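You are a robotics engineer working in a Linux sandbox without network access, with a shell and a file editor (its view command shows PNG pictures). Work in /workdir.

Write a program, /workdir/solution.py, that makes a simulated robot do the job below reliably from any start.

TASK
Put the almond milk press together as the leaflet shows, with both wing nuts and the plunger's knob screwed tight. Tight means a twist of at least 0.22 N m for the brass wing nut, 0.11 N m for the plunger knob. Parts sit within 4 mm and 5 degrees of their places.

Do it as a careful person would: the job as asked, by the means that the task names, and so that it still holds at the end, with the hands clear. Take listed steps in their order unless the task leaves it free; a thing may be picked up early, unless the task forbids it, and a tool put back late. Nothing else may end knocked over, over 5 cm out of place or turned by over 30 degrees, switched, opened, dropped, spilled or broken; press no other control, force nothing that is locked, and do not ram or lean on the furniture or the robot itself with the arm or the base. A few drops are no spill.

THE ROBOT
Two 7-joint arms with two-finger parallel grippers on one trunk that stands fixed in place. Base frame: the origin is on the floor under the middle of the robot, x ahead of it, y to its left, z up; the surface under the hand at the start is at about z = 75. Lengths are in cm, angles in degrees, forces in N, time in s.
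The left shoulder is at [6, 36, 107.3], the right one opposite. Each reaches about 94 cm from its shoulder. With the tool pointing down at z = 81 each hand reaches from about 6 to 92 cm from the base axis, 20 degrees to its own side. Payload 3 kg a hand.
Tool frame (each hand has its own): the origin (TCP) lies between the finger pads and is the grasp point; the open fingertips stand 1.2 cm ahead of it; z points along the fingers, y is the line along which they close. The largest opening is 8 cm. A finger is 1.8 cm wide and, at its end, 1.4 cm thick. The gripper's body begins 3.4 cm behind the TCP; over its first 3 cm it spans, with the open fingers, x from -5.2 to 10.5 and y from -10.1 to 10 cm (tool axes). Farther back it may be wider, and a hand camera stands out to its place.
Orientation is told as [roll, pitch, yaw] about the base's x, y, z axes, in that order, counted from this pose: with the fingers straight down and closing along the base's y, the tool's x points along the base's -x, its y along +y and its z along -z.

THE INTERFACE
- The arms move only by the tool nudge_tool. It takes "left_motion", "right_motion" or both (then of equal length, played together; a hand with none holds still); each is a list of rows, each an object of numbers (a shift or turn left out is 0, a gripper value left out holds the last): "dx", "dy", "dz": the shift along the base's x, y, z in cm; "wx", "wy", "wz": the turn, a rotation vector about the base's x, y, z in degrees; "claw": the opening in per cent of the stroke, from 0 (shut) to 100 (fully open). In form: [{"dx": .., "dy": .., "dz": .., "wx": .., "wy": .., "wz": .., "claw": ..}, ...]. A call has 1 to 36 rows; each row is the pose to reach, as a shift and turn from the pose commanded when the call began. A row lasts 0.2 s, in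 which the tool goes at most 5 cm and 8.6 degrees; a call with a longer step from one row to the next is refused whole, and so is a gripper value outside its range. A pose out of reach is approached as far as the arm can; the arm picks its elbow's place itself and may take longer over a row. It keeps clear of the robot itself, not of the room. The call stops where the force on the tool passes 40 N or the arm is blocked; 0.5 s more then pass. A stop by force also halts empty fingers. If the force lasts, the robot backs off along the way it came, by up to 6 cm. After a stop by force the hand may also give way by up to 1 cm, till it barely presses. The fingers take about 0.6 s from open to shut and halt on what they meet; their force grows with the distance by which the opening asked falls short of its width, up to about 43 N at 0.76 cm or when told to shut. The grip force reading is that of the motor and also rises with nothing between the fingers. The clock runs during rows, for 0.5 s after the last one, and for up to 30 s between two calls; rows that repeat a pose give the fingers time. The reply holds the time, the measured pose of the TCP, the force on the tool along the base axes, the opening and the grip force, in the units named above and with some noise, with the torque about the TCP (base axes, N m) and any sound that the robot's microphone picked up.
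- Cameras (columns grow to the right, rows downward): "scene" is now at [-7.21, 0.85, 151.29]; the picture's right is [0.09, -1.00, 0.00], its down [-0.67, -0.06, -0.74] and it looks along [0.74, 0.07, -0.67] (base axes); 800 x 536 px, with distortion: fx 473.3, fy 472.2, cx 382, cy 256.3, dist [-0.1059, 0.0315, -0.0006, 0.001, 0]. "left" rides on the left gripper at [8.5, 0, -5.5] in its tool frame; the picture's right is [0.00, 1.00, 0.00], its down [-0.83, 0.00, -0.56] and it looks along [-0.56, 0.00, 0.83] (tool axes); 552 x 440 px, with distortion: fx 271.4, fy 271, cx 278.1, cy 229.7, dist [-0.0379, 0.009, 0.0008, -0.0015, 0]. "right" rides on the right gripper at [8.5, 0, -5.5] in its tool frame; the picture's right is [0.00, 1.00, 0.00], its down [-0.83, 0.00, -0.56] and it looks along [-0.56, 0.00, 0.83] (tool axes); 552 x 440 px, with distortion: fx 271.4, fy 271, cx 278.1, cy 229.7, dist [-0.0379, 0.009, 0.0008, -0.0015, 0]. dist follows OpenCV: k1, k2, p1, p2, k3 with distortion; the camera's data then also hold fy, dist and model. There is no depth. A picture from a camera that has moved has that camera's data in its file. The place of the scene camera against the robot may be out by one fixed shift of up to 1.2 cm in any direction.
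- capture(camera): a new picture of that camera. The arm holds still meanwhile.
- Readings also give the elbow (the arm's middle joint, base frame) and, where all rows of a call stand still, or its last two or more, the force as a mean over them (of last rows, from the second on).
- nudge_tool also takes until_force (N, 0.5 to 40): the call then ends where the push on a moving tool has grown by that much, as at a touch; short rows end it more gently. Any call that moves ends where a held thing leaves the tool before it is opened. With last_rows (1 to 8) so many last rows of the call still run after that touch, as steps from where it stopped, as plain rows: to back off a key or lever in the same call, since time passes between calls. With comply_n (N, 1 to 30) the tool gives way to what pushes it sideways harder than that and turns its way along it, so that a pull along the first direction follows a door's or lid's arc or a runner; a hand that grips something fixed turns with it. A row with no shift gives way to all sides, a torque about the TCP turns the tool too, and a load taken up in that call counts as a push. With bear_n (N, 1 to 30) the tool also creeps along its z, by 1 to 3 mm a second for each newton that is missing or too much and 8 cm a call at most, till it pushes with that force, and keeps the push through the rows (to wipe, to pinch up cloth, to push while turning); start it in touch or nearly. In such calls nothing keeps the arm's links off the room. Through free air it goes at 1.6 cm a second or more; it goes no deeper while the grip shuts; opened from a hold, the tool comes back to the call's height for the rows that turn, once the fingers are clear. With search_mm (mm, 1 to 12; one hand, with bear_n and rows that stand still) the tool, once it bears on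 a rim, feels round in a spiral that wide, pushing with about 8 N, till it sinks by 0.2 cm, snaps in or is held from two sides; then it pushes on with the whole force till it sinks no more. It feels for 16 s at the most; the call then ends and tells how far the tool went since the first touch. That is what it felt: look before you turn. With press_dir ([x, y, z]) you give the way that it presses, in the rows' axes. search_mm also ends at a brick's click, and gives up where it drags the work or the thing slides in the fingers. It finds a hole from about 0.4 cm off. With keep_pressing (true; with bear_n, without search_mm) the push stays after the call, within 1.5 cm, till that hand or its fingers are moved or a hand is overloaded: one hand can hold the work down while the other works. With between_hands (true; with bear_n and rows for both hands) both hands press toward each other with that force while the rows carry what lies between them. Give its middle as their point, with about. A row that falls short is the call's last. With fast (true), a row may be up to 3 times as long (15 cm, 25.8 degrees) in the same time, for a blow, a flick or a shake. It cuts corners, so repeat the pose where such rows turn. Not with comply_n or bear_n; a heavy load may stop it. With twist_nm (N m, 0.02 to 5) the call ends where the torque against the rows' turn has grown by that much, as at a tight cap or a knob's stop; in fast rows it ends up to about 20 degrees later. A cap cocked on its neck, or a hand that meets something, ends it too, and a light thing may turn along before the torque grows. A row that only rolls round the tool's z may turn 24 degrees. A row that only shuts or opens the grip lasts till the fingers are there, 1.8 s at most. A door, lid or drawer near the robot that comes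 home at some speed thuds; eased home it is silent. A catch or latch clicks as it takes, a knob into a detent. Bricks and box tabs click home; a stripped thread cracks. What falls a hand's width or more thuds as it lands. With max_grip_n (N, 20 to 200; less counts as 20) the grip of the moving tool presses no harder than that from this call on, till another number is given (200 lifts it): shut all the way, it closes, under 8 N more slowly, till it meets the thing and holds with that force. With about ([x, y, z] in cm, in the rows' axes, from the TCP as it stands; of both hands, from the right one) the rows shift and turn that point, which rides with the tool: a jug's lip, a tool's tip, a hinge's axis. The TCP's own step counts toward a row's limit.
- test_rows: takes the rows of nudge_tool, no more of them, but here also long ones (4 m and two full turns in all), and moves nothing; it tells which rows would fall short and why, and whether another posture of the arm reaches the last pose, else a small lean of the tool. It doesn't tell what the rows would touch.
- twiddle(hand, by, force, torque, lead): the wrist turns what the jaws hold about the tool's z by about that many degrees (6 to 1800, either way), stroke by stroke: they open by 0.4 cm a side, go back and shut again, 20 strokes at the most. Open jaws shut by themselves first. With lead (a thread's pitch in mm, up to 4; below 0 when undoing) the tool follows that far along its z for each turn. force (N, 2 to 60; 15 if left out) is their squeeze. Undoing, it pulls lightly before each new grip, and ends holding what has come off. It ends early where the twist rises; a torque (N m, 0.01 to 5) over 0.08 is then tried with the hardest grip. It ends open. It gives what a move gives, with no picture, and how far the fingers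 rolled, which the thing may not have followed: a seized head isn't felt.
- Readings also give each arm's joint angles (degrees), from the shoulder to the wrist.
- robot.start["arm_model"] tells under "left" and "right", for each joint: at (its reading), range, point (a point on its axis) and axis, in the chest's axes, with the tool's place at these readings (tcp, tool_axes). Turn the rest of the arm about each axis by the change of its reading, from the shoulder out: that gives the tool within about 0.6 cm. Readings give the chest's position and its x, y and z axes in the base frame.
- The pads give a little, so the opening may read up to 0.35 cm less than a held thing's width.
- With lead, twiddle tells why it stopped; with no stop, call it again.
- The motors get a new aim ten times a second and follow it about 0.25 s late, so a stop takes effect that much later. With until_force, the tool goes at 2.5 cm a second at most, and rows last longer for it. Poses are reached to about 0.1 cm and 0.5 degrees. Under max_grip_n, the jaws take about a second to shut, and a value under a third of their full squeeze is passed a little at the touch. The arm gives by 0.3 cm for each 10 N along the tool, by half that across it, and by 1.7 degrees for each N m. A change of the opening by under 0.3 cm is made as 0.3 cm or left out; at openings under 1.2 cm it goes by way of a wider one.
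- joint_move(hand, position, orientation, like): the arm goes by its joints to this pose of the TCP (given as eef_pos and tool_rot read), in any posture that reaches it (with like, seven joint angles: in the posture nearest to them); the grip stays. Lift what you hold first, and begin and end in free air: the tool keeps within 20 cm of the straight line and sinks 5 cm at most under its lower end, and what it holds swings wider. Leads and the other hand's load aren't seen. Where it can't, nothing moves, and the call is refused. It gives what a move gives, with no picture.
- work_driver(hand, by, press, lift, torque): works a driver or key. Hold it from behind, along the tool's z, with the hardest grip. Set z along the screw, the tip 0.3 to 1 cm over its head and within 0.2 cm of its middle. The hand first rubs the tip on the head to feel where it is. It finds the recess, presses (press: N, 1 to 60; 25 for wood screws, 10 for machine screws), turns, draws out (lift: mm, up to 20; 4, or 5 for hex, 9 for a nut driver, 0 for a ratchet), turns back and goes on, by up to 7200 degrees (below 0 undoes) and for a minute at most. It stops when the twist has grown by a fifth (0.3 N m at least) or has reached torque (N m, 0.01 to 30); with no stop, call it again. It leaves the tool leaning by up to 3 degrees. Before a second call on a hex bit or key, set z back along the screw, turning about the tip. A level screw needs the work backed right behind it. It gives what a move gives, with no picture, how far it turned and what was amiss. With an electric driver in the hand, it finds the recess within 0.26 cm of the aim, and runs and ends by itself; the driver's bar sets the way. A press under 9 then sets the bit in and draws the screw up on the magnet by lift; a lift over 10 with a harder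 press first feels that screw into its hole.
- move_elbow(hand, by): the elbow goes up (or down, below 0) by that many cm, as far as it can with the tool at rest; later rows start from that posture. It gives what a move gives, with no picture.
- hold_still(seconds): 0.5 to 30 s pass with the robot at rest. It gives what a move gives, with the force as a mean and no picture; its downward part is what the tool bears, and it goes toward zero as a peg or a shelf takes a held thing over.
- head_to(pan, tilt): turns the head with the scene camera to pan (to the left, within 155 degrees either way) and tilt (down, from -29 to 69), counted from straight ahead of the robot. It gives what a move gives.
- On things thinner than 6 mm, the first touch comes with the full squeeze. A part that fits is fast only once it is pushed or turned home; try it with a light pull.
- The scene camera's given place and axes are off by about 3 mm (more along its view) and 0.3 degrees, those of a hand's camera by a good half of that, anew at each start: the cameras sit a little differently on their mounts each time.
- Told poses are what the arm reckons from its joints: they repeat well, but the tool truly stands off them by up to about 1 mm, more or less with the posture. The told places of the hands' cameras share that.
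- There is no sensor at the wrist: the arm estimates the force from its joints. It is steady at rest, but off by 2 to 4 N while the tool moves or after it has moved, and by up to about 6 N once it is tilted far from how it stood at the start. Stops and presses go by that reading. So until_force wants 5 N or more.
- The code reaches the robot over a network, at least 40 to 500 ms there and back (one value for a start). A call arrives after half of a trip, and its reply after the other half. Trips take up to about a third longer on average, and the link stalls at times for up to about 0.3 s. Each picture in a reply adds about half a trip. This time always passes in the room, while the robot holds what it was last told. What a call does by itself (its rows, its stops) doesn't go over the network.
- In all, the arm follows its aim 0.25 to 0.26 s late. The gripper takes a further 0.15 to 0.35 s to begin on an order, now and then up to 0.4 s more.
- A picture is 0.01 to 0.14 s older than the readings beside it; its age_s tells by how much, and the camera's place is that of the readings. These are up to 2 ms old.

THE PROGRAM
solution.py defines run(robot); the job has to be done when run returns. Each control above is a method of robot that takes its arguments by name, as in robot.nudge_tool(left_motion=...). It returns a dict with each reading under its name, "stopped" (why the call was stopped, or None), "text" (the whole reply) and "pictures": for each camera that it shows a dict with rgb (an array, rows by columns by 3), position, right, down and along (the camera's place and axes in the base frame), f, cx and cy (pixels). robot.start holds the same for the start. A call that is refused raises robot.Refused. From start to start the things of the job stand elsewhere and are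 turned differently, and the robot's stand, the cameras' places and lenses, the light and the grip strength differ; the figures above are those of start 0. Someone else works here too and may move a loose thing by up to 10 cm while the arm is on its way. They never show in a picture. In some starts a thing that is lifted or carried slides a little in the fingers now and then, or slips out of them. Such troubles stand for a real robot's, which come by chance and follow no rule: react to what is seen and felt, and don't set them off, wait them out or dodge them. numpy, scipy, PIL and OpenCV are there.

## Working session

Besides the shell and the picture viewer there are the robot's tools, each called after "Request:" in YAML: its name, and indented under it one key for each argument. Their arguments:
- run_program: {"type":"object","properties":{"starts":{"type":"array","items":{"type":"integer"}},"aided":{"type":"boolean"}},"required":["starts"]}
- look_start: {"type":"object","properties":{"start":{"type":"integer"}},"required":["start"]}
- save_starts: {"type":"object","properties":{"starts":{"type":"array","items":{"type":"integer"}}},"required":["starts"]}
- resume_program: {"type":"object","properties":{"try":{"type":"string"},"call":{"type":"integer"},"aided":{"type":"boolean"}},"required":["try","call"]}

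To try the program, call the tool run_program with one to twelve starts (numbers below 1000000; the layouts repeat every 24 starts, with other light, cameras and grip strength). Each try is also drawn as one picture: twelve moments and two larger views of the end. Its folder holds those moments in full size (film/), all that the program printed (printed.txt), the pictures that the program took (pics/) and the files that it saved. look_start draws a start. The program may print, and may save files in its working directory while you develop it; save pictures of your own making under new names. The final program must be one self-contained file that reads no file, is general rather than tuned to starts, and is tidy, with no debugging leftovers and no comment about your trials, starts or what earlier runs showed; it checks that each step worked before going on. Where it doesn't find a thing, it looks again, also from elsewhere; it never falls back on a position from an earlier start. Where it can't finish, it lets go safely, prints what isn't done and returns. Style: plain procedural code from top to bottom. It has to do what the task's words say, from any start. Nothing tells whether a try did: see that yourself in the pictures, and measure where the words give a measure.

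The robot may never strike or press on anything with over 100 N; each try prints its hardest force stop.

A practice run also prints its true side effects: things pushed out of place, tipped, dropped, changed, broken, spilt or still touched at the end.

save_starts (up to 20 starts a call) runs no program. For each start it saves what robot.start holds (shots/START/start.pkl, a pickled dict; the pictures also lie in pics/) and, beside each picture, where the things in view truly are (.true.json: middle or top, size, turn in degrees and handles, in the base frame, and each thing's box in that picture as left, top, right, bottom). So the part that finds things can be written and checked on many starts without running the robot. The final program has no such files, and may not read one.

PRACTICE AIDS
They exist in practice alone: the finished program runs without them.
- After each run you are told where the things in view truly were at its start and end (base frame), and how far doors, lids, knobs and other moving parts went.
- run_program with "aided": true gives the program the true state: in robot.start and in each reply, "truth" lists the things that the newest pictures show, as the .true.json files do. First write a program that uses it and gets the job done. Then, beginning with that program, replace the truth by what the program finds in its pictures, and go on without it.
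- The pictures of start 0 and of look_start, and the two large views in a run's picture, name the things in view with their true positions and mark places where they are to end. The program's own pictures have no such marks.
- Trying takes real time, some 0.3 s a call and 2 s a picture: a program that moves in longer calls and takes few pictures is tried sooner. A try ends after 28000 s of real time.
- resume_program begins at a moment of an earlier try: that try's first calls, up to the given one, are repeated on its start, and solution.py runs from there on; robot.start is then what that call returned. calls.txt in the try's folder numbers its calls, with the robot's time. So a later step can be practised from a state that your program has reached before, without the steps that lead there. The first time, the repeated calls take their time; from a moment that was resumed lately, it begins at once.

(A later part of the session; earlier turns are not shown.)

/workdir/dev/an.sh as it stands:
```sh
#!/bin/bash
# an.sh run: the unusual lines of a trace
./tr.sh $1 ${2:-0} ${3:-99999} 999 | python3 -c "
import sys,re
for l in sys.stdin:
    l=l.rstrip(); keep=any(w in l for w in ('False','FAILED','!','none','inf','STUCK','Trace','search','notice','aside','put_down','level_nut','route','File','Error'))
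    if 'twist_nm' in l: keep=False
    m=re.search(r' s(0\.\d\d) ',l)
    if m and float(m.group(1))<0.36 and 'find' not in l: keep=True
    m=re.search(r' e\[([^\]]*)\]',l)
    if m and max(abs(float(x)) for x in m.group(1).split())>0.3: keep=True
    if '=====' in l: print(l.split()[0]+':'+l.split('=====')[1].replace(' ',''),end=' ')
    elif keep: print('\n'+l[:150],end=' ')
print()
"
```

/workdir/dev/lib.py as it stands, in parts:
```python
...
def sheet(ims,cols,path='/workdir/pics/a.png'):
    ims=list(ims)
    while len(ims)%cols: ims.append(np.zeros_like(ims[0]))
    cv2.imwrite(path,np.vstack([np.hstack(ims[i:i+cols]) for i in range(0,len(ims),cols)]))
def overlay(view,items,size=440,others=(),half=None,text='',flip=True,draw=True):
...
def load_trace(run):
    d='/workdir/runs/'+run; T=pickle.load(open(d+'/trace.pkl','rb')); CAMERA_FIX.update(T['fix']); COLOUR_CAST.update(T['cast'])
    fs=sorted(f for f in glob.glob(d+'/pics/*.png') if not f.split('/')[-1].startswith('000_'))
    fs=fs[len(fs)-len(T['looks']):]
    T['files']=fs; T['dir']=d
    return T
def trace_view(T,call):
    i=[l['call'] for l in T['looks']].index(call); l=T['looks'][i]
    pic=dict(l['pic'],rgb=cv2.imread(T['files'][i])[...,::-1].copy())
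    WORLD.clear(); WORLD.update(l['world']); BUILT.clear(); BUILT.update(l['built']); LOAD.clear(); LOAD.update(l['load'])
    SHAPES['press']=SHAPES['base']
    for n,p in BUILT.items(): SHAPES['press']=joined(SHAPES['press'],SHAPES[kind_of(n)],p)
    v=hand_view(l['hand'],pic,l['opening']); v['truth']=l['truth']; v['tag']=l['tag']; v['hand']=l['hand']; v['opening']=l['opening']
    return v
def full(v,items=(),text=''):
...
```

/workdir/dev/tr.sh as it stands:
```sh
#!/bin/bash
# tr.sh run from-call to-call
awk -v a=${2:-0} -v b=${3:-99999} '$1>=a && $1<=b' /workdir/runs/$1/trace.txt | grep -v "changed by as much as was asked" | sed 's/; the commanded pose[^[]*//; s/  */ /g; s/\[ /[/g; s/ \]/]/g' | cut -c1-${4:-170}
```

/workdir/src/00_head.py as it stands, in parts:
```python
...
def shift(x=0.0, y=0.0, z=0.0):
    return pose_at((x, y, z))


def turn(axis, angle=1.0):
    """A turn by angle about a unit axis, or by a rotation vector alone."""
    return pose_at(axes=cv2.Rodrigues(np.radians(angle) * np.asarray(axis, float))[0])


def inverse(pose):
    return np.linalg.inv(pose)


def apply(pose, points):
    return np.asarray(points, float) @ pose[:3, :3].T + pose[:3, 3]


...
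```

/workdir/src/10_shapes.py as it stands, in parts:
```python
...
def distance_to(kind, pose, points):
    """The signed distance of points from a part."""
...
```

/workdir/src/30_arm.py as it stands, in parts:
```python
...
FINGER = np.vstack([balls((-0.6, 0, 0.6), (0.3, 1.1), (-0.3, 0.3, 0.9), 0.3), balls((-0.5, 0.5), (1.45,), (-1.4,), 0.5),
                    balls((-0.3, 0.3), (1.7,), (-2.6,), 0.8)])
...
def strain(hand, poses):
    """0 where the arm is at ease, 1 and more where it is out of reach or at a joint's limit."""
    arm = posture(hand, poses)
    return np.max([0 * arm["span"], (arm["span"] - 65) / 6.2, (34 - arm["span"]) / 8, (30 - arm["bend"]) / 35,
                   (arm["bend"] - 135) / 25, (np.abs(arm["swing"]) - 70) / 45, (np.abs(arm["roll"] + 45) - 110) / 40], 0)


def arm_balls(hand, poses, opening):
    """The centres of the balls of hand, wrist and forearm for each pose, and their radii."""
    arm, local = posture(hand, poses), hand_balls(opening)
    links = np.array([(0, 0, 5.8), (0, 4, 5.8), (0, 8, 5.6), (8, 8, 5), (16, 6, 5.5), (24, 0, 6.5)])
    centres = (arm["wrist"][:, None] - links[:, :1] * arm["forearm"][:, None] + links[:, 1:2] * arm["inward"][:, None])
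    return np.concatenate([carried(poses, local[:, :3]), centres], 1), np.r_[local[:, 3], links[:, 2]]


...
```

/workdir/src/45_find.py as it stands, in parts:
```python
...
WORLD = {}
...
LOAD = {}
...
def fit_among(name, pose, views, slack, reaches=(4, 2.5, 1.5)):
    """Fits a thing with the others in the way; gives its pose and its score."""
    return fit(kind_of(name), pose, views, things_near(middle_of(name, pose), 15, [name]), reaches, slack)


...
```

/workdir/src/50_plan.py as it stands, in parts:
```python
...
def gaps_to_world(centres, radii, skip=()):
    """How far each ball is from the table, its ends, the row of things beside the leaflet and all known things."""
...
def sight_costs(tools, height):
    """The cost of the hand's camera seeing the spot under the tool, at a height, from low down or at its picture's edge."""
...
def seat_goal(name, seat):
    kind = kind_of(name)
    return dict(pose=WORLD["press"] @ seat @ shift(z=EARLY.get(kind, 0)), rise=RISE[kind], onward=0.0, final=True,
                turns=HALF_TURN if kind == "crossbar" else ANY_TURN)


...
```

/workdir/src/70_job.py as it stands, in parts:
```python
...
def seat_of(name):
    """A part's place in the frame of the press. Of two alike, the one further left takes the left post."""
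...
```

```bash
cd /workdir; dev/tr.sh 029_start25 30 110 190 | grep -v " find "
```

```text
 31 69.6 measure_load True s0.69 w0.34 bowl@[70. -5.1 99.4] t1 e[0.03 -0.22 -0.16] T1 grip [-0.2 5.16 2.84 0. 0.15 -0.99]
 31 69.6 locate_press True s0.76 press@[70.1 -5.2 84.1] t0 e[0.05 -0.22 0.06] T0 yaw 90.3
 34 74.2 measure_load True s0.75 w0.34 bowl@[70. -5.2 80.4] t0 e[0.04 -0.17 -0.11] T1 grip [-0.2 5.16 2.85 0.01 0.15 -0.99]
 34 74.2 locate_press True s0.54 press@[70. -5.2 84.1] t0 e[0.05 -0.17 0.06] T0 yaw 90.3
 35 76.5 insert -> True
 38 79.5 locate_press True s0.67 press@[70. -5.2 84.1] t0 e[0.03 -0.18 0.06] T0 yaw 90.3
 38 79.5 check_seated True s0.68 bowl@[70.1 -5.2 79.4] t1 e[0.07 -0.06 0.02] T0 off [0.01 -0.02 -0.]
 38 79.5 ===== stand
 38 79.5 best_pick stand cost 2.1 left [61.3 17.1 77.5] slant 1 span 50 swing -1 bend 26 roll 18 goals 1
 40 86.5 notice_changes ['nut 2']
 40 86.5 best_pick stand cost 1.5 left [61.3 17.1 77.5] slant 1 span 50 swing -1 bend 26 roll 18 goals 1
 44 91.4 locate True s0.67 stand@[61.1 17.5 77.] t2 e[0.09 0.16 -0.01] T0
 44 91.4 best_pick stand cost 1.5 left [61.1 17.5 77.5] slant 2 span 50 swing -3 bend 25 roll 16 goals 1
 51 100.4 measure_load True s0.64 w0.73 stand@[61.1 17.5 80.8] t0 e[0.08 0.15 -0.2] T0 grip [0.05 0.14 0.68 -0.01 -0.03 -1.]
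 51 100.4 best_goal none
 51 100.4 best_goal final False left [61. 16.6 79.1] slant 2 span 50 swing -3 bend 27 roll 17
 54 107.6 feel_down of 3.40 short 0.30 F[0.6, -1.1, -3.4] stop
 56 110.3 set_aside -> None
 56 110.3 best_pick stand cost 2.1 left [60.9 16.7 77.3] slant 0 span 50 swing 0 bend 27 roll 19 goals 1
 58 112.0 locate True s0.76 stand@[60.9 16.7 76.8] t0 e[0.08 0.15 -0.17] T0
 58 112.0 best_pick stand cost 1.5 left [60.9 16.7 77.3] slant 0 span 50 swing -0 bend 27 roll 20 goals 1
 65 123.9 measure_load True s0.62 w0.73 stand@[60.9 16.8 80.8] t0 e[0.15 0.22 -0.19] T0 grip [-0.02 0.15 0.54 -0. 0. -1.]
 65 123.9 best_goal none
 65 123.9 best_goal final False left [60.9 16.6 78.9] slant 0 span 50 swing 0 bend 28 roll 20
 68 131.2 feel_down of 3.40 short 0.35 F[0.2, 0.2, -2.9] stop
 70 133.8 set_aside -> None
 70 133.8 best_pick stand cost 2.1 left [60.9 16.7 77.3] slant 0 span 50 swing 0 bend 27 roll 19 goals 1
 72 135.5 locate True s0.75 stand@[60.9 16.7 76.8] t0 e[0.14 0.2 -0.16] T0
 72 135.5 best_pick stand cost 1.5 left [60.9 16.7 77.3] slant 0 span 50 swing 0 bend 27 roll 19 goals 1
 79 147.5 measure_load True s0.63 w0.73 stand@[60.9 16.8 80.9] t0 e[0.12 0.13 -0.14] T0 grip [0. 0.15 0.45 0.01 -0. -1.]
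 79 147.5 best_goal none
 79 147.5 best_goal final False left [60.9 16.6 78.8] slant 0 span 50 swing -1 bend 29 roll 19
 82 155.1 feel_down of 3.40 short 0.27 F[0.5, 0.9, -1.7] stop
 84 157.5 set_aside -> None
 84 157.5 best_pick stand cost 2.1 left [61.1 16.6 77.3] slant 0 span 50 swing 0 bend 27 roll 20 goals 1
 86 159.2 locate True s0.76 stand@[60.9 16.7 76.8] t0 e[0.13 0.17 -0.16] T0
 86 159.2 best_pick stand cost 1.5 left [60.9 16.7 77.3] slant 0 span 50 swing 0 bend 27 roll 20 goals 1
 93 172.8 ! left {} stopped in row 4 (left hand): the held thing left the tool[] F [2.7, 0.7, -3.8] z 80.2
 99 180.1 search -> None
 99 180.1 best_pick stand cost 2.1 left [60.9 16.9 77.5] slant 1 span 50 swing 0 bend 26 roll 20 goals 1
 103 191.8 locate True s0.59 stand@[60.9 16.8 77.] t2 e[0.1 0.13 -0.01] T0
 103 191.8 best_pick stand cost 1.6 left [60.9 16.8 77.5] slant 2 span 50 swing -1 bend 24 roll 19 goals 1
 110 200.6 measure_load True s0.62 w0.73 stand@[60.9 16.9 80.8] t0 e[0.12 0.22 -0.21] T0 grip [-0.02 0.14 0.65 -0.02 -0.02 -1.]
 110 200.6 best_goal none
 110 200.6 best_goal final False left [60.9 16.6 79.1] slant 2 span 50 swing -1 bend 26 roll 19
```

```bash
cd /workdir; dev/tr.sh 029_start29 212 240 230 | grep -v " find " | head -30; echo ======; dev/tr.sh 029_start31 345 405 200 | grep -v "roll -" | head -40
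```

```text
 215 390.4 feel_down of 3.96 short 0.38 F[-1.5, -1.2, 1.7] stop
 215 390.4 insert -> True
 218 393.4 locate_press True s0.58 press@[63.2 -5.6 84.1] t0 e[-0.15 0.02 0.06] T0 yaw 85.7
 218 393.4 check_seated True s0.73 crossbar@[63.3 -5.6 90.8] t0 e[-0.1 0.12 -0.01] T0 off [0.01 -0.05 -0.]
 218 393.4 ===== nut 1
 218 393.4 best_pick nut 1 cost 4.4 right [58.9 -41.3 77.3] slant 7 span 44 swing -11 bend 15 roll 63 goals 1
 223 406.7 ! joints nudge_tool right [-136.5 -33.3 136.6 131. 38.8 25.4 28.7] [26.1, -24.73, 130.4]
 224 406.7 locate True s0.57 nut 1@[59.3 -41.8 76.8] t91 e[-0.09 -0. -0.01] T90
 224 406.7 best_pick nut 1 cost 3.8 right [59. -41.3 77.4] slant 7 span 44 swing -10 bend 16 roll 61 goals 1
 231 419.1 measure_load True s0.70 w3.58 nut 1@[59.3 -41.8 80.7] t90 e[-0.06 -0.02 -0.08] T90 grip [-0.63 -0.01 0.75 0.99 0.01 -0.12]
 231 419.1 best_goal final True right [63.1 -13.9 94.1] slant 83 span 66 swing 59 bend 114 roll 43
 237 438.4 Traceback (most recent call last):
======
 360 647.0 pull_nut_tight -> True
 366 653.7 locate_press True s0.59 press@[75.1 -15. 84.1] t0 e[0.06 -0.04 0.06] T0 yaw 89.9
 366 653.7 measure_on_press True s0.62 nut 1@[75.1 -7.2 92.6] t0 e[0.07 -0.04 0.01] T0 z 91.58
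 366 653.7 screw_on -> True
 366 653.7 ===== nut 2
 366 653.7 best_pick nut 2 cost inf - goals 1
 370 670.4 find nut 2 s0.66 [91.2 -46.5 75.8] t95
 370 670.4 find nut 2 s0.66 [91.2 -46.5 75.8] t95
 370 670.4 locate True s0.64 nut 2@[91.2 -46.5 75.8] t94 e[0.09 -0.07 0.02] T90
 370 670.4 best_pick nut 2 cost inf - goals 1
 377 682.8 measure_load False s0.20 w3.02 nut 2@[91.2 -46.5 79.8] t94 e[-0.12 -0.66 -0.01] T90 grip [0. 0.25 1.33 0.73 0.49 0.47]
 379 697.2 ! right {} stopped in row 16 (right hand): the held thing left the tool['heard: thud'] F [1.7, 1.2, 0.9] z 99.08
 379 697.2 set_aside -> None
 385 706.2 find nut 2 none
 401 724.6 find nut 2 none
```

```bash
cd /workdir; dev/tr.sh 029_start31 366 382 220;  dev/tr.sh 029_start29 218 240 230 | head -14; cat > dev/t15.py <<'E'
exec(open('/workdir/dev/lib.py').read())
T=load_trace('029_start31')
ims=[]
for l in T['looks']:
    if 366<l['call']<378:
        v=trace_view(T,l['call']); p=v['tool']@LOAD['grip'] if LOAD else WORLD['nut 2']
        ims.append(overlay(v,[('nut',p)],half=70,text=str(l['call'])))
T=load_trace('029_start25'); v=trace_view(T,51)
ims.append(full(v,[('stand',v['tool']@LOAD['grip'])])[:,56:496])
sheet(ims,4)
LOAD['grip']=inverse(v['tool'])@fit_among('stand',v['tool']@LOAD['grip'],[v],(0.3, 0.3, 0.3, 5, 5, 5),(8,5,3,2,1.5))[0]
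print(LOAD['grip'])
g=seat_goal('stand',seat_of('stand')); tools=g['pose']@g['turns']@inverse(LOAD['grip'])
print(sight_costs(tools,g['pose'][2,3]).round(1), strain('left',tools).round(1))
WORLD['stand']=g['pose']
for n in ('stand','press'):
    gp=gaps_to_world(*arm_balls('left',tools,2.0),skip=[x for x in WORLD if x!=n]); print(n,gp[:,:2*len(FINGER)].min(1).round(2),gp[:,2*len(FINGER):].min(1).round(2))
E
python3 dev/t15.py
```

```text
 366 653.7 locate_press True s0.59 press@[75.1 -15. 84.1] t0 e[0.06 -0.04 0.06] T0 yaw 89.9
 366 653.7 measure_on_press True s0.62 nut 1@[75.1 -7.2 92.6] t0 e[0.07 -0.04 0.01] T0 z 91.58
 366 653.7 screw_on -> True
 366 653.7 ===== nut 2
 366 653.7 best_pick nut 2 cost inf - goals 1
 366 653.7 best_pick nut 2 cost 12.9 right [90.4 -46.5 77.] slant 28 span 70 swing -8 bend 23 roll -166 goals 46
 370 670.4 find nut 2 s0.66 [91.2 -46.5 75.8] t95
 370 670.4 find nut 2 s0.66 [91.2 -46.5 75.8] t95
 370 670.4 locate True s0.64 nut 2@[91.2 -46.5 75.8] t94 e[0.09 -0.07 0.02] T90
 370 670.4 best_pick nut 2 cost inf - goals 1
 370 670.4 best_pick nut 2 cost 12.8 right [90.6 -46.1 77.] slant 28 span 70 swing -6 bend 24 roll -170 goals 46
 377 682.8 measure_load False s0.20 w3.02 nut 2@[91.2 -46.5 79.8] t94 e[-0.12 -0.66 -0.01] T90 grip [0. 0.25 1.33 0.73 0.49 0.47]
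 377 682.8 best_goal final False right [66.2 -44. 79.4] slant 31 span 55 swing -44 bend 47 roll -58
 379 697.2 ! right {} stopped in row 16 (right hand): the held thing left the tool['heard: thud'] F [1.7, 1.2, 0.9] z 99.08
 379 697.2 cross_over FAILED at right [69. -44.4 99.1] slant 28 span 56 swing -34 bend 59 roll -82 for right [66.2 -44. 80.9] slant 31 span 55 swing -43 bend 48 roll -59
 379 697.2 set_aside -> None
 218 393.4 locate_press True s0.58 press@[63.2 -5.6 84.1] t0 e[-0.15 0.02 0.06] T0 yaw 85.7
 218 393.4 check_seated True s0.73 crossbar@[63.3 -5.6 90.8] t0 e[-0.1 0.12 -0.01] T0 off [0.01 -0.05 -0.]
 218 393.4 ===== nut 1
 218 393.4 best_pick nut 1 cost 4.4 right [58.9 -41.3 77.3] slant 7 span 44 swing -11 bend 15 roll 63 goals 1
 223 406.7 ! joints nudge_tool right [-136.5 -33.3 136.6 131. 38.8 25.4 28.7] [26.1, -24.73, 130.4]
 224 406.7 find nut 1 s0.58 [59.3 -41.8 76.8] t91
 224 406.7 find nut 1 s0.58 [59.3 -41.8 76.8] t91
 224 406.7 locate True s0.57 nut 1@[59.3 -41.8 76.8] t91 e[-0.09 -0. -0.01] T90
 224 406.7 best_pick nut 1 cost 3.8 right [59. -41.3 77.4] slant 7 span 44 swing -10 bend 16 roll 61 goals 1
 231 419.1 measure_load True s0.70 w3.58 nut 1@[59.3 -41.8 80.7] t90 e[-0.06 -0.02 -0.08] T90 grip [-0.63 -0.01 0.75 0.99 0.01 -0.12]
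 231 419.1 best_goal final True right [63.1 -13.9 94.1] slant 83 span 66 swing 59 bend 114 roll 43
 237 438.4 Traceback (most recent call last):
[[-1.    -0.002 -0.006  0.051]
 [-0.001  1.    -0.027  0.172]
 [ 0.006 -0.027 -1.     1.683]
 [ 0.     0.     0.     1.   ]]
[0. 0. 0. 0. 0. 0. 0. 0. 0. 0. 0. 0. 0. 0. 0. 0. 0. 0. 0. 0. 0. 0. 0. 0.] [1.5 1.6 1.3 0.9 0.5 0.5 0.5 0.5 0.5 0.5 0.5 0.5 0.5 0.5 0.5 0.4 0.4 0.4 0.4 0.4 0.4 0.4 0.7 1.1]
stand [ 0.42  0.26 -0.02 -0.3  -0.62 -0.66 -0.66 -0.62 -0.66 -0.34 -0.02  0.26  0.46  0.3   0.02 -0.26 -0.58 -0.69 -0.62 -0.58 -0.66 -0.38 -0.06  0.22] [3.07 3.07 3.07 3.07 3.07 3.07 3.07 3.07 3.07 3.07 3.07 3.07 3.07 3.07 3.07 3.07 3.07 3.07 3.07 3.07 3.07 3.07 3.07 3.07]
press [0.58 0.58 0.58 0.58 0.58 0.58 0.58 0.58 0.58 0.58 0.58 0.58 0.58 0.58 0.58 0.58 0.58 0.58 0.58 0.58 0.58 0.58 0.58 0.58] [-1.22  0.01  0.95  0.95  0.95 -0.72 -2.22 -0.63  0.96  0.96  0.96  0.06 -1.22  0.01  0.96  0.96  0.96 -0.72 -2.22 -0.63  0.95  0.95  0.95  0.06]
```

View /workdir/pics/a.png

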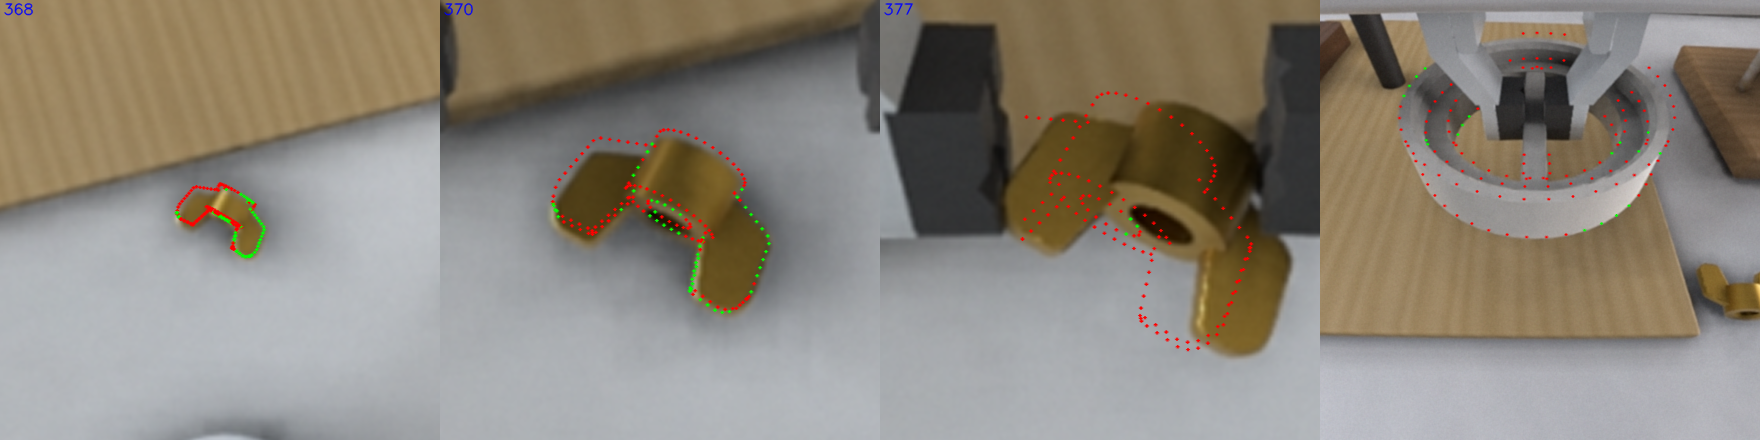

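```bash
cd /workdir; for f in runs/02[89]_*/trace.txt; do awk -v f=${f:5:11} '/=====/{n=$4 $5} /measure_load/{w=$6; t=$2} /left the tool/ && !(n~/nut/ && $NF>93 && $NF<94.2){print f,n,$1,"z",$NF,w,($0~/thud/?"thud":"")}' $f; done; for s in 24 26 27 28 30; do echo "== $s"; dev/an.sh 029_start$s | cut -c1-140; done
```

```text
028_start12 nut1 246 z 81.36 w3.03 
028_start14 knob 396 z 101.26 w3.83 thud
028_start15 bowl 25 z 84.24  
028_start16 cylinder 97 z 86.52 w1.31 
029_start25 stand 93 z 80.2 w0.73 
029_start29 nut1 r=_command(robot,name,**a); z '')) w3.58 
029_start31 nut2 379 z 99.08 w3.02 thud
== 24

== 26

== 27

== 28

== 30
dev/an.sh: line 3: ./tr.sh: No such file or directory
dev/an.sh: line 3: ./tr.sh: No such file or directory
dev/an.sh: line 3: ./tr.sh: No such file or directory
dev/an.sh: line 3: ./tr.sh: No such file or directory
dev/an.sh: line 3: ./tr.sh: No such file or directory
```

```bash
cd /workdir/dev; sed -i 's#^./tr.sh#/workdir/dev/tr.sh#' an.sh; for s in 24 26 27 28 30; do echo "== $s"; ./an.sh 029_start$s | grep -v "cost inf" | cut -c1-135; done; ./tr.sh 029_start24 215 560 110 | grep -E "locate_press|pull_nut|roll -(2|14) |STOP|=====" | awk '{ if ($0 ~ /roll -/) printf "%s:%s/%d ", $4,$(NF-8),$(NF-6); else if ($0 ~ /pull_nut/) printf "%s\n", $NF; else if ($0 ~ /locate_press/) printf "[y%s] ", $NF; else printf "\n--" }'
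```

```text
== 24

 26 66.5 measure_load False s0.27 w1.08 nut 1@[85.1 1. 79.8] t89 e[0.43 -0.84 0.07] T90 grip [-0.02 0.27 1.39 0.45 -0.87 0.23] 
 26 66.5 best_goal final False left [65.4 42. 79.5] slant 25 span 50 swing 54 bend 25 roll -77 
 31 89.0 set_aside -> None 31:bowl 
 35 95.2 locate False s0.02 bowl@[80.6 27.7 78.2] t0 e[3.03 0.68 0.02] T0 
 41 104.0 search -> None 64:stand 
 66 142.3 notice_changes ['nut 1'] 90:disc 
 108 210.1 hover -> False 
 112 218.9 hover -> False 
 116 223.0 hover -> False 
 120 227.3 hover -> False 
 120 227.3 best_goal final False right [66.9 -26. 79.2] slant 12 span 52 swing -21 bend 24 roll 74 
 125 241.3 set_aside -> None 147:cylinder 
 163 293.5 locate_press True s0.33 press@[75.1 4.1 84.1] t0 e[0.04 0.22 0.06] T0 yaw 82.0 170:plunger 
 177 318.1 locate True s0.44 plunger@[61.1 -11.3 83.8] t9 e[0.83 -0.33 -0.09] T12 
 182 329.2 take -> False 205:sleeve1 232:sleeve2 258:crossbar 283:nut1 
 420 720.6 notice_changes ['press'] 420:nut2 
 434 764.5 best_goal final False left [66.4 25.9 79.4] slant 19 span 58 swing 14 bend 55 roll -84 
 439 777.7 set_aside -> None 555:knob 
== 26
12:bowl 37:stand 61:disc 83:cylinder 109:plunger 130:sleeve1 153:sleeve2 180:crossbar 
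 204 340.9 ! left {'bear_n': 10, 'search_mm': 3, 'press_dir': [0, 0, -1]} stopped in row 3 (left hand): it sank and bears again, or is 
 331 564.3 pull_nut_tight -> False 
 340 574.3 pull_nut_tight -> False 354:nut2 477:knob 
== 27
12:bowl 37:stand 63:disc 87:cylinder 112:plunger 135:sleeve1 
 154 333.4 locate_press True s0.70 press@[63.8 -4. 84.1] t0 e[-0.03 0.31 0.06] T0 yaw 93.6 
 162 352.2 locate_press True s0.60 press@[63.8 -4. 84.1] t0 e[-0.02 0.35 0.06] T0 yaw 94.3 162:sleeve2 187:crossbar 
 193 421.9 locate False s0.02 crossbar@[58.7 43. 75.7] t1 e[-6.13 -6.27 -0.08] T0 
 199 433.5 search -> None 
 224 483.7 ! left {'bear_n': 10, 'search_mm': 3, 'press_dir': [0, 0, -1]} stopped in row 3 (left hand): it sank and bears again, or is 
 382 818.3 search -> None 
 395 867.0 measure_load False s0.26 w1.06 nut 2@[59. 8.6 79.6] t136 e[-0.65 1.29 0.04] T90 grip [-0.43 0.08 1. 0.49 -0.15 0.86] 
 395 867.0 best_goal final False right [54.2 16.1 79.1] slant 59 span 64 swing -68 bend 68 roll -33 
 400 897.0 set_aside -> None 
 402 901.5 locate False s0.29 nut 2@[54.8 15.8 77.4] t90 e[-2.79 1.45 0.56] T90 
 427 948.8 search -> None 
 439 982.7 ! left {'until_force': 6} stopped in row 12 (left hand): the force on the tool passed its limit at 40 N (the readings are fr
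 440 984.1 level_nut -> None 
 502 1135.4 pull_nut_tight -> False 564:knob 
 567 1247.4 ! joints nudge_tool right [-112.7 -38.4 88.5 105.8 38.4 80.1 27.8] [21.08, -21.31, 132.22] 
 582 1285.0 ! joints joint_move right [-2.3 11.3 2.1 89.1 1.3 80.6 -154.3] [20.29, -36.31, 136.7] 
== 28
12:bowl 37:stand 60:disc 86:cylinder 110:plunger 133:sleeve1 159:sleeve2 184:crossbar 210:nut1 
 223 452.6 best_goal final False right [60.8 -21.6 78.8] slant 0 span 48 swing -1 bend 26 roll -89 
 228 468.1 set_aside -> None 363:nut2 510:knob 
== 30
12:bowl 37:stand 
 51 98.6 measure_load True s0.30 w0.73 stand@[55.7 4.1 80.1] t0 e[0.18 -0.03 0.08] T0 grip [0.07 -0.11 0.35 -0.02 -0.01 -1.] 
 53 103.1 measure_load True s0.32 w0.73 stand@[70. 0.2 98.] t0 e[0.03 -0.09 0.14] T0 grip [0.07 -0.1 0.35 -0.02 -0.01 -1.] 63:disc 86:c
 148 240.7 measure_load True s0.65 w1.75 sleeve 1@[70.2 -7.8 100.8] t1 e[0.17 -0.32 0.17] T0 grip [0.17 -0.06 5.79 -0.02 -0.01 -1.] 158
 210 343.1 ! left {'bear_n': 10, 'search_mm': 3, 'press_dir': [0, 0, -1]} stopped in row 3 (left hand): it sank and bears again, or is 
 363 618.9 ! left {} stopped in row 1 (left hand): the force on the tool passed its limit at 40 N (the readings are from after the stop
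 365 620.5 measure_load False s0.23 w1.57 nut 2@[52.8 38.8 79.7] t122 e[0.1 0.14 -0.07] T89 grip [-0.49 -0.39 1.18 0.73 -0.42 0.53] 
 365 620.5 best_goal final False left [60.7 20.7 79.3] slant 32 span 48 swing 77 bend 26 roll -93 
 371 648.1 set_aside -> None 
 373 651.5 notice_changes ['nut 2'] 492:knob 
[y80.9] [y80.9] [y80.7] 
--[y80.8] [y80.7] [y79.9] 
--[y80.6] [y81.1] 
--[y80.9] [y80.8] [y80.8] [y80.8] -14:0.04/0 -14:0.69/23 -2:0.72/22 -2:0.00/0 -2:-0.02/0 -2:0.05/0 -2:0.61/23 -2:0.60/21 True
[y70.1] 
--[y70.1] [y70.0] [y70.0] [y69.9] -14:0.27/10 -2:0.35/10 -2:0.41/10 -2:0.56/11 True
[y69.6] 
--
```

```bash
cd /workdir/dev; ./tr.sh 029_start24 0 31 190 | grep -v " find "; echo; ./tr.sh 029_start24 100 147 190 | grep -v " find "; ./tr.sh 029_start24 296 420 110 | grep -E "roll|measure_on|!" | tail -22
```

```text
 12 10.0 make_room -> None
 12 10.0 best_pick nut 1 cost inf - goals 0
 12 10.0 best_pick nut 1 cost 17.9 left [84.3 1.3 77.] slant 28 span 70 swing 17 bend 28 roll -149 goals 33
 19 54.6 locate True s0.57 nut 1@[85.1 1. 75.9] t89 e[0.19 -0.04 0.06] T90
 19 54.6 best_pick nut 1 cost inf - goals 0
 19 54.6 best_pick nut 1 cost 17.4 left [84.5 1.3 77.1] slant 28 span 71 swing 17 bend 29 roll -149 goals 33
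 26 66.5 measure_load False s0.27 w1.08 nut 1@[85.1 1. 79.8] t89 e[0.43 -0.84 0.07] T90 grip [-0.02 0.27 1.39 0.45 -0.87 0.23]
 26 66.5 best_goal final False left [65.4 42. 79.5] slant 25 span 50 swing 54 bend 25 roll -77
 29 86.3 feel_down of 3.40 short 0.49 F[-0.1, -1.1, 1.3] stop
 31 89.0 set_aside -> None
 31 89.0 ===== bowl
 31 89.0 best_pick bowl cost 0.7 left [76.2 24.4 80.1] slant 9 span 61 swing 11 bend 36 roll -35 goals 1

 104 200.8 measure_load True s0.71 w1.33 disc@[66.1 -44.5 79.8] t0 e[0.1 -0.02 0.] T0 grip [0.05 -0.01 1.06 -0.2 0. -0.98]
 104 200.8 best_goal final True right [74.6 4.5 80.6] slant 12 span 67 swing 3 bend 41 roll -13
 106 205.9 measure_load True s0.67 w1.33 disc@[74.7 4.6 97.8] t0 e[0.06 -0.03 0.02] T0 grip [0.05 -0.01 1.06 -0.2 0. -0.98]
 106 205.9 locate_press True s0.67 press@[74.6 4.6 84.1] t0 e[0.12 -0.03 0.06] T0 yaw 86.2
 108 210.1 feel_down of 0.80 short 0.44 F[1.4, 0.5, -2.8] stop
 108 210.1 hover -> False
 108 210.1 best_goal final True right [74.6 4.5 80.6] slant 12 span 67 swing 3 bend 41 roll -13
 110 211.5 measure_load True s0.73 w1.33 disc@[74.8 4.6 83.2] t1 e[0.09 -0.02 -0.05] T1 grip [0.05 -0.01 1.05 -0.2 0. -0.98]
 110 211.5 locate_press True s0.44 press@[74.7 4.4 84.1] t0 e[0.02 0.02 0.06] T0 yaw 85.1
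 112 218.9 feel_down of 0.80 short 0.65 F[1.0, -0.2, -1.8] stop
 112 218.9 hover -> False
 112 218.9 best_goal final True right [74.7 4.4 80.6] slant 12 span 67 swing 3 bend 41 roll -11
 114 220.3 measure_load True s0.75 w1.33 disc@[74.8 4.4 83.2] t1 e[0.1 -0.02 0.01] T1 grip [0.06 -0.01 1.05 -0.2 0. -0.98]
 114 220.3 locate_press True s0.47 press@[74.8 4.4 84.1] t0 e[0.06 -0.01 0.06] T0 yaw 84.9
 116 223.0 feel_down of 0.80 short 0.58 F[2.2, -2.0, -2.9] stop
 116 223.0 hover -> False
 116 223.0 best_goal final True right [74.7 4.3 80.6] slant 12 span 67 swing 3 bend 41 roll -11
 118 224.4 measure_load True s0.75 w1.33 disc@[74.8 4.4 83.2] t1 e[0.05 -0.1 0.] T1 grip [0.05 -0.01 1.05 -0.2 0. -0.98]
 118 224.4 locate_press True s0.47 press@[74.8 4.3 84.1] t0 e[0.1 -0.06 0.06] T0 yaw 84.5
 120 227.3 feel_down of 0.80 short 0.45 F[2.0, 0.0, -1.1] stop
 120 227.3 hover -> False
 120 227.3 best_goal final True right [74.8 4.3 80.6] slant 12 span 67 swing 3 bend 41 roll -11
 120 227.3 best_goal final False right [66.9 -26. 79.2] slant 12 span 52 swing -21 bend 24 roll 74
 123 238.8 feel_down of 3.40 short 0.46 F[-1.0, -1.8, -1.4] stop
 125 241.3 set_aside -> None
 125 241.3 best_pick disc cost 3.2 right [67. -26. 77.8] slant 12 span 52 swing -21 bend 23 roll 74 goals 1
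 127 243.0 locate True s0.88 disc@[67. -26.1 76.8] t0 e[0.03 0.02 -0.03] T0
 127 243.0 best_pick disc cost 2.6 right [67. -26. 77.8] slant 12 span 52 swing -20 bend 23 roll 72 goals 1
 134 251.5 measure_load True s0.71 w1.33 disc@[67. -26.1 80.8] t0 e[0.05 -0.05 -0.02] T0 grip [0.16 -0.01 0.99 -0.2 -0. -0.98]
 134 251.5 best_goal final True right [74.9 4.4 80.6] slant 12 span 68 swing 3 bend 41 roll -11
 136 256.1 measure_load True s0.70 w1.30 disc@[74.9 4.4 97.2] t1 e[0.02 -0.07 0.03] T1 grip [0.26 -0. 1.6 -0.19 -0. -0.98]
 136 256.1 locate_press True s0.62 press@[74.9 4.3 84.1] t0 e[0.12 -0.03 0.06] T0 yaw 83.5
 139 260.6 measure_load True s0.81 w1.30 disc@[75. 4.3 81.3] t0 e[0.04 -0.09 -0.02] T0 grip [0.27 -0.01 1.59 -0.19 -0. -0.98]
 139 260.6 locate_press True s0.37 press@[74.9 4.3 84.1] t0 e[0.1 -0.04 0.06] T0 yaw 83.6
 143 264.4 feel_down of 2.00 short 1.63 F[2.6, -2.0, -1.0] stop
 144 266.9 feel_down of 1.73 short 0.67 F[2.9, -0.9, -2.6] stop
 144 266.9 insert -> True
 147 269.5 locate_press True s0.36 press@[75.1 4.1 84.1] t0 e[-0.01 0.23 0.06] T0 yaw 82.8
 147 269.5 check_seated True s0.71 disc@[75.1 4.2 79.6] t0 e[0.03 -0.05 0.] T0 off [0.07 0.07 0.]
 147 269.5 ===== cylinder
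 147 269.5 best_pick cylinder cost 1.7 right [84.1 -19.3 83.] slant 12 span 69 swing 12 bend 51 roll -58 goals 1
 324 564.7 roll -205 Mz 0.03 g 0.6 w 2.12 Fz -3.1 z 93.76
 326 572.0 roll -205 Mz 0.02 g 0.1 w 2.09 Fz -0.4 z 93.68
 328 578.7 roll -205 Mz 0.08 g 1.3 w 2.12 Fz -1.8 z 93.66
 330 585.3 roll -205 Mz -0.04 g 1.0 w 2.12 Fz -2.5 z 93.60
 332 592.3 roll -205 Mz -0.08 g 0.1 w 2.16 Fz -2.0 z 93.56
 334 599.3 roll -205 Mz -0.02 g 0.1 w 2.12 Fz -1.5 z 93.43
 350 619.8 roll -9 Mz 0.01 g 0.8 w 2.12 Fz -0.3 z 93.46
 366 642.8 roll -9 Mz -0.08 g 0.4 w 2.12 Fz -0.7 z 93.48
 382 669.0 roll -9 Mz 0.10 g 0.0 w 2.12 Fz -0.2 z 93.48
 398 690.1 roll -9 Mz -0.05 g 0.9 w 2.16 Fz 0.2 z 93.49
 407 706.5 ! right {'twist_nm': 0.45} stopped in row 2 (right hand): the torque grew by the amount asked[] F [
 407 706.5 roll -14 STOP Mz 0.04 g 0.1 w 2.48 Fz -0.7 z 93.46
 408 707.6 ! right {'twist_nm': 0.45} stopped in row 2 (right hand): the torque grew by the amount asked[] F [
 408 707.6 roll -14 STOP Mz 0.69 g 23.2 w 2.09 Fz -1.5 z 93.44
 409 708.7 roll -2 Mz 0.72 g 22.0 w 2.02 Fz -2.5 z 93.41
 410 710.2 roll -2 Mz 0.00 g 0.1 w 2.09 Fz -0.5 z 93.46
 411 711.2 roll -2 Mz -0.02 g 0.1 w 2.09 Fz -0.1 z 93.46
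 412 712.1 roll -2 Mz 0.05 g 0.4 w 2.09 Fz -0.5 z 93.46
 413 713.6 roll -2 Mz 0.61 g 23.1 w 2.05 Fz -1.3 z 93.46
 414 714.6 roll -2 Mz 0.60 g 21.5 w 1.94 Fz 0.2 z 93.46
 420 720.6 measure_on_press True s0.60 nut 1@[73.9 -3.6 92.6] t0 e[0.04 -0. 0.02] T0 z 91.58
 420 720.6 best_pick nut 2 cost 11.5 left [82.1 49.1 77.1] slant 0 span 69 swing 0 bend 55 roll -154 goals 45
```

```bash
cd /workdir/dev; ./tr.sh 029_start27 366 452 180 | grep -v "cost inf"|grep -v "roll -"; ./tr.sh 029_start30 352 380 180 | grep -v "cost inf"|grep -v "roll -"; ./tr.sh 029_start26 318 354 80 | grep -E "roll|pull" | awk '{ if ($0 ~ /roll -/) printf "%s:%s/%d ", $4,$(NF-8),$(NF-6); else printf "%s\n", $NF}'
```

```text
 369 770.5 locate_press True s0.63 press@[63.8 -4.4 84.1] t0 e[-0.05 -0.05 0.06] T0 yaw 93.5
 369 770.5 measure_on_press True s0.63 nut 1@[64.2 -12.1 92.6] t1 e[-0.16 -0. -0.] T0 z 91.56
 369 770.5 screw_on -> True
 369 770.5 ===== nut 2
 373 793.5 find nut 2 s0.48 [59.1 8.7 75.8] t129
 373 793.5 find nut 2 s0.51 [59.1 8.6 75.8] t136
 373 793.5 locate True s0.51 nut 2@[59.1 8.7 75.8] t129 e[-0.08 0.09 -0.1] T136
 382 818.3 find nut 2 s0.61 [59. 8.7 75.9] t138
 382 818.3 search -> None
 388 850.2 find nut 2 s0.35 [59.2 8.6 75.7] t128
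 388 850.2 find nut 2 s0.50 [59.1 8.6 75.8] t136
 388 850.2 locate True s0.50 nut 2@[59.1 8.7 75.8] t136 e[-0.08 0.06 -0.07] T136
 395 867.0 measure_load False s0.26 w1.06 nut 2@[59. 8.6 79.6] t136 e[-0.65 1.29 0.04] T90 grip [-0.43 0.08 1. 0.49 -0.15 0.86]
 398 893.4 feel_down of 3.40 short 1.07 F[1.2, -1.3, 3.1] stop
 400 897.0 set_aside -> None
 402 901.5 find nut 2 s0.21 [57.6 14.1 76.8] t92
 402 901.5 find nut 2 s0.22 [57.1 15.3 76.7] t126
 402 901.5 find nut 2 s0.31 [57.3 15.2 76.8] t135
 402 901.5 locate False s0.29 nut 2@[54.8 15.8 77.4] t90 e[-2.79 1.45 0.56] T90
 411 923.4 find nut 2 s0.34 [57.4 14.3 76.8] t85
 427 948.8 find nut 2 s0.36 [57.4 14.3 76.8] t88
 427 948.8 search -> None
 434 969.9 find nut 2 s0.39 [57.6 14.5 76.8] t91
 434 969.9 find nut 2 s0.62 [57.5 14.5 76.8] t91
 434 969.9 locate True s0.63 nut 2@[57.5 14.5 76.8] t91 e[-0.05 0.23 -0.01] T90
 439 982.7 ! left {'until_force': 6} stopped in row 12 (left hand): the force on the tool passed its limit at 40 N (the readings are from after the stop)[] F [-0.1, -0.1, 0.2] z 78
 439 982.7 feel_down of 2.10 short 0.08 F[-0.1, -0.1, 0.2] stop
 440 984.1 level_nut -> None
 442 987.2 find nut 2 s0.66 [57.4 14.6 76.7] t90
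 442 987.2 find nut 2 s0.66 [57.4 14.6 76.7] t90
 442 987.2 locate True s0.68 nut 2@[57.4 14.6 76.7] t90 e[-0.14 0.09 -0.14] T90
 449 1001.3 measure_load True s0.72 w3.60 nut 2@[57.4 14.6 80.7] t90 e[-0.13 0.16 -0.13] T90 grip [-0.54 0.01 0.72 0.98 -0. -0.21]
 449 1001.3 best_goal final True left [63.5 4. 94.1] slant 78 span 62 swing -71 bend 92 roll 45
 452 1011.6 measure_load True s0.62 w3.60 nut 2@[63.3 3.4 100.] t1 e[-0.04 0.07 -0.02] T1 grip [-0.48 0. 0.68 0.98 0.01 -0.21]
 452 1011.6 locate_press True s0.64 press@[63.8 -4.3 84.1] t0 e[0.02 -0. 0.06] T0 yaw 94.0
 354 592.2 find nut 2 s0.56 [52.8 38.8 75.7] t120
 354 592.2 find nut 2 s0.56 [52.8 38.8 75.7] t120
 354 592.2 locate True s0.57 nut 2@[52.8 38.8 75.7] t120 e[0. -0.05 -0.04] T122
 358 609.0 find nut 2 s0.54 [52.8 38.8 75.8] t122
 358 609.0 find nut 2 s0.54 [52.8 38.8 75.8] t122
 358 609.0 locate True s0.55 nut 2@[52.8 38.8 75.8] t122 e[-0.04 0.02 0.1] T122
 358 609.0 best_pick nut 2 cost 11.2 left [52.5 39.2 77.2] slant 0 span 39 swing -0 bend 15 roll 29 goals 48
 363 618.9 ! left {} stopped in row 1 (left hand): the force on the tool passed its limit at 40 N (the readings are from after the stop)[] F [1.8, -2.4, -1.2] z 77.03
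 365 620.5 measure_load False s0.23 w1.57 nut 2@[52.8 38.8 79.7] t122 e[0.1 0.14 -0.07] T89 grip [-0.49 -0.39 1.18 0.73 -0.42 0.53]
 369 645.5 feel_down of 3.40 short 0.80 F[4.0, -0.7, -0.3] stop
 371 648.1 set_aside -> None
 373 651.5 find nut 2 s0.61 [62.1 21.2 76.7] t122
 373 651.5 notice_changes ['nut 2']
 375 654.7 find nut 2 s0.55 [62.1 21.2 76.7] t123
 375 654.7 find nut 2 s0.55 [62.1 21.2 76.7] t123
 375 654.7 locate True s0.56 nut 2@[62.1 21.2 76.7] t121 e[0.09 0.08 -0.02] T122
-14:-0.08/6 -2:0.00/0 -2:0.02/0 -2:0.06/0 -2:0.02/0 -2:-0.05/0 -2:-0.08/0 -2:-0.09/0 -2:-0.13/0 False
-14:0.08/6 -2:0.06/0 -2:0.05/0 -2:0.10/0 -2:0.05/0 -2:0.08/0 -2:0.12/0 -2:-0.01/0 -2:-0.01/0 False
-5:0.07/1 -14:0.26/12 -2:0.46/12 -2:0.51/12 -2:0.52/12 True
```

```bash
cd /workdir; cat > dev/t15.py <<'E'
exec(open('/workdir/dev/lib.py').read())
T=load_trace('029_start24')
ims=[]
for c in (110,114,118,139):
    v=trace_view(T,c); t=[t for t in v['truth'] if t['name']=='press base'][0]
    P=shift(*t['centre'][:2],75)@turn(Z,t['yaw'])
    for dz in (0,-1.0):
        tool=shift(z=dz)@v['tool']
        print(c,dz,tool[:3,3],[apply(inverse(tool),apply(P,(x,0,18))).round(1) for x in (7.8,-7.8)], [apply(inverse(tool),apply(P,(x,0,12))).round(1) for x in (7.8,-7.8)])
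    cs,r=arm_balls('right',tool[None],1.3); g=distance_to('press',P,cs[0])-r; i=g.argmin(); print('  gap',g.min(),apply(inverse(tool),cs[0,i]),r[i])
    ims.append(full(v,[],str(c)))
sheet(ims[:2],2)
E
python3 dev/t15.py; ls runs/029_start24/film; ls start0/pics
```

```text
110 0 [74.659  4.468 84.284] [array([ 3.6, -5.5, -9.8]), array([-7.3,  5.5, -7.3])] [array([ 4.9, -5.5, -3.9]), array([-6. ,  5.4, -1.4])]
110 -1.0 [74.659  4.468 83.284] [array([  3.4,  -5.5, -10.7]), array([-7.5,  5.5, -8.3])] [array([ 4.6, -5.5, -4.9]), array([-6.2,  5.4, -2.4])]
  gap 1.2394713614610953 [ 0.    -4.556 -9.   ] 2.1
114 0 [74.671  4.27  84.243] [array([ 3.4, -5.4, -9.7]), array([-7.3,  5.7, -7.3])] [array([ 4.6, -5.5, -3.9]), array([-6. ,  5.7, -1.5])]
114 -1.0 [74.671  4.27  83.243] [array([  3.2,  -5.4, -10.7]), array([-7.5,  5.7, -8.3])] [array([ 4.4, -5.5, -4.8]), array([-6.2,  5.7, -2.5])]
  gap 1.0397332796839405 [ 0.    -4.556 -9.   ] 2.1
118 0 [74.713  4.285 84.238] [array([ 3.4, -5.3, -9.8]), array([-7.4,  5.7, -7.3])] [array([ 4.7, -5.4, -3.9]), array([-6.1,  5.6, -1.4])]
118 -1.0 [74.713  4.285 83.238] [array([  3.2,  -5.3, -10.8]), array([-7.6,  5.7, -8.3])] [array([ 4.5, -5.4, -4.9]), array([-6.3,  5.6, -2.4])]
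  gap 1.078781089376823 [-0.    -4.556 -9.   ] 2.1
139 0 [74.998  4.291 82.896] [array([  3.7,  -5.3, -11. ]), array([-7.3,  5.5, -8.8])] [array([ 4.9, -5.3, -5.1]), array([-6.2,  5.5, -3. ])]
139 -1.0 [74.998  4.291 81.896] [array([  3.5,  -5.3, -12. ]), array([-7.5,  5.5, -9.8])] [array([ 4.7, -5.3, -6.1]), array([-6.4,  5.5, -3.9])]
  gap 1.4320690485762262 [  2.2  -2.2 -12.5] 1.7
00_0s.png
01_80s.png
02_108s.png
03_152s.png
04_217s.png
05_275s.png
06_383s.png
07_477s.png
08_657s.png
09_917s.png
10_1016s.png
11_1183s.png
000_left.json
000_left.png
000_right.json
000_right.png
000_scene.json
000_scene.png
```

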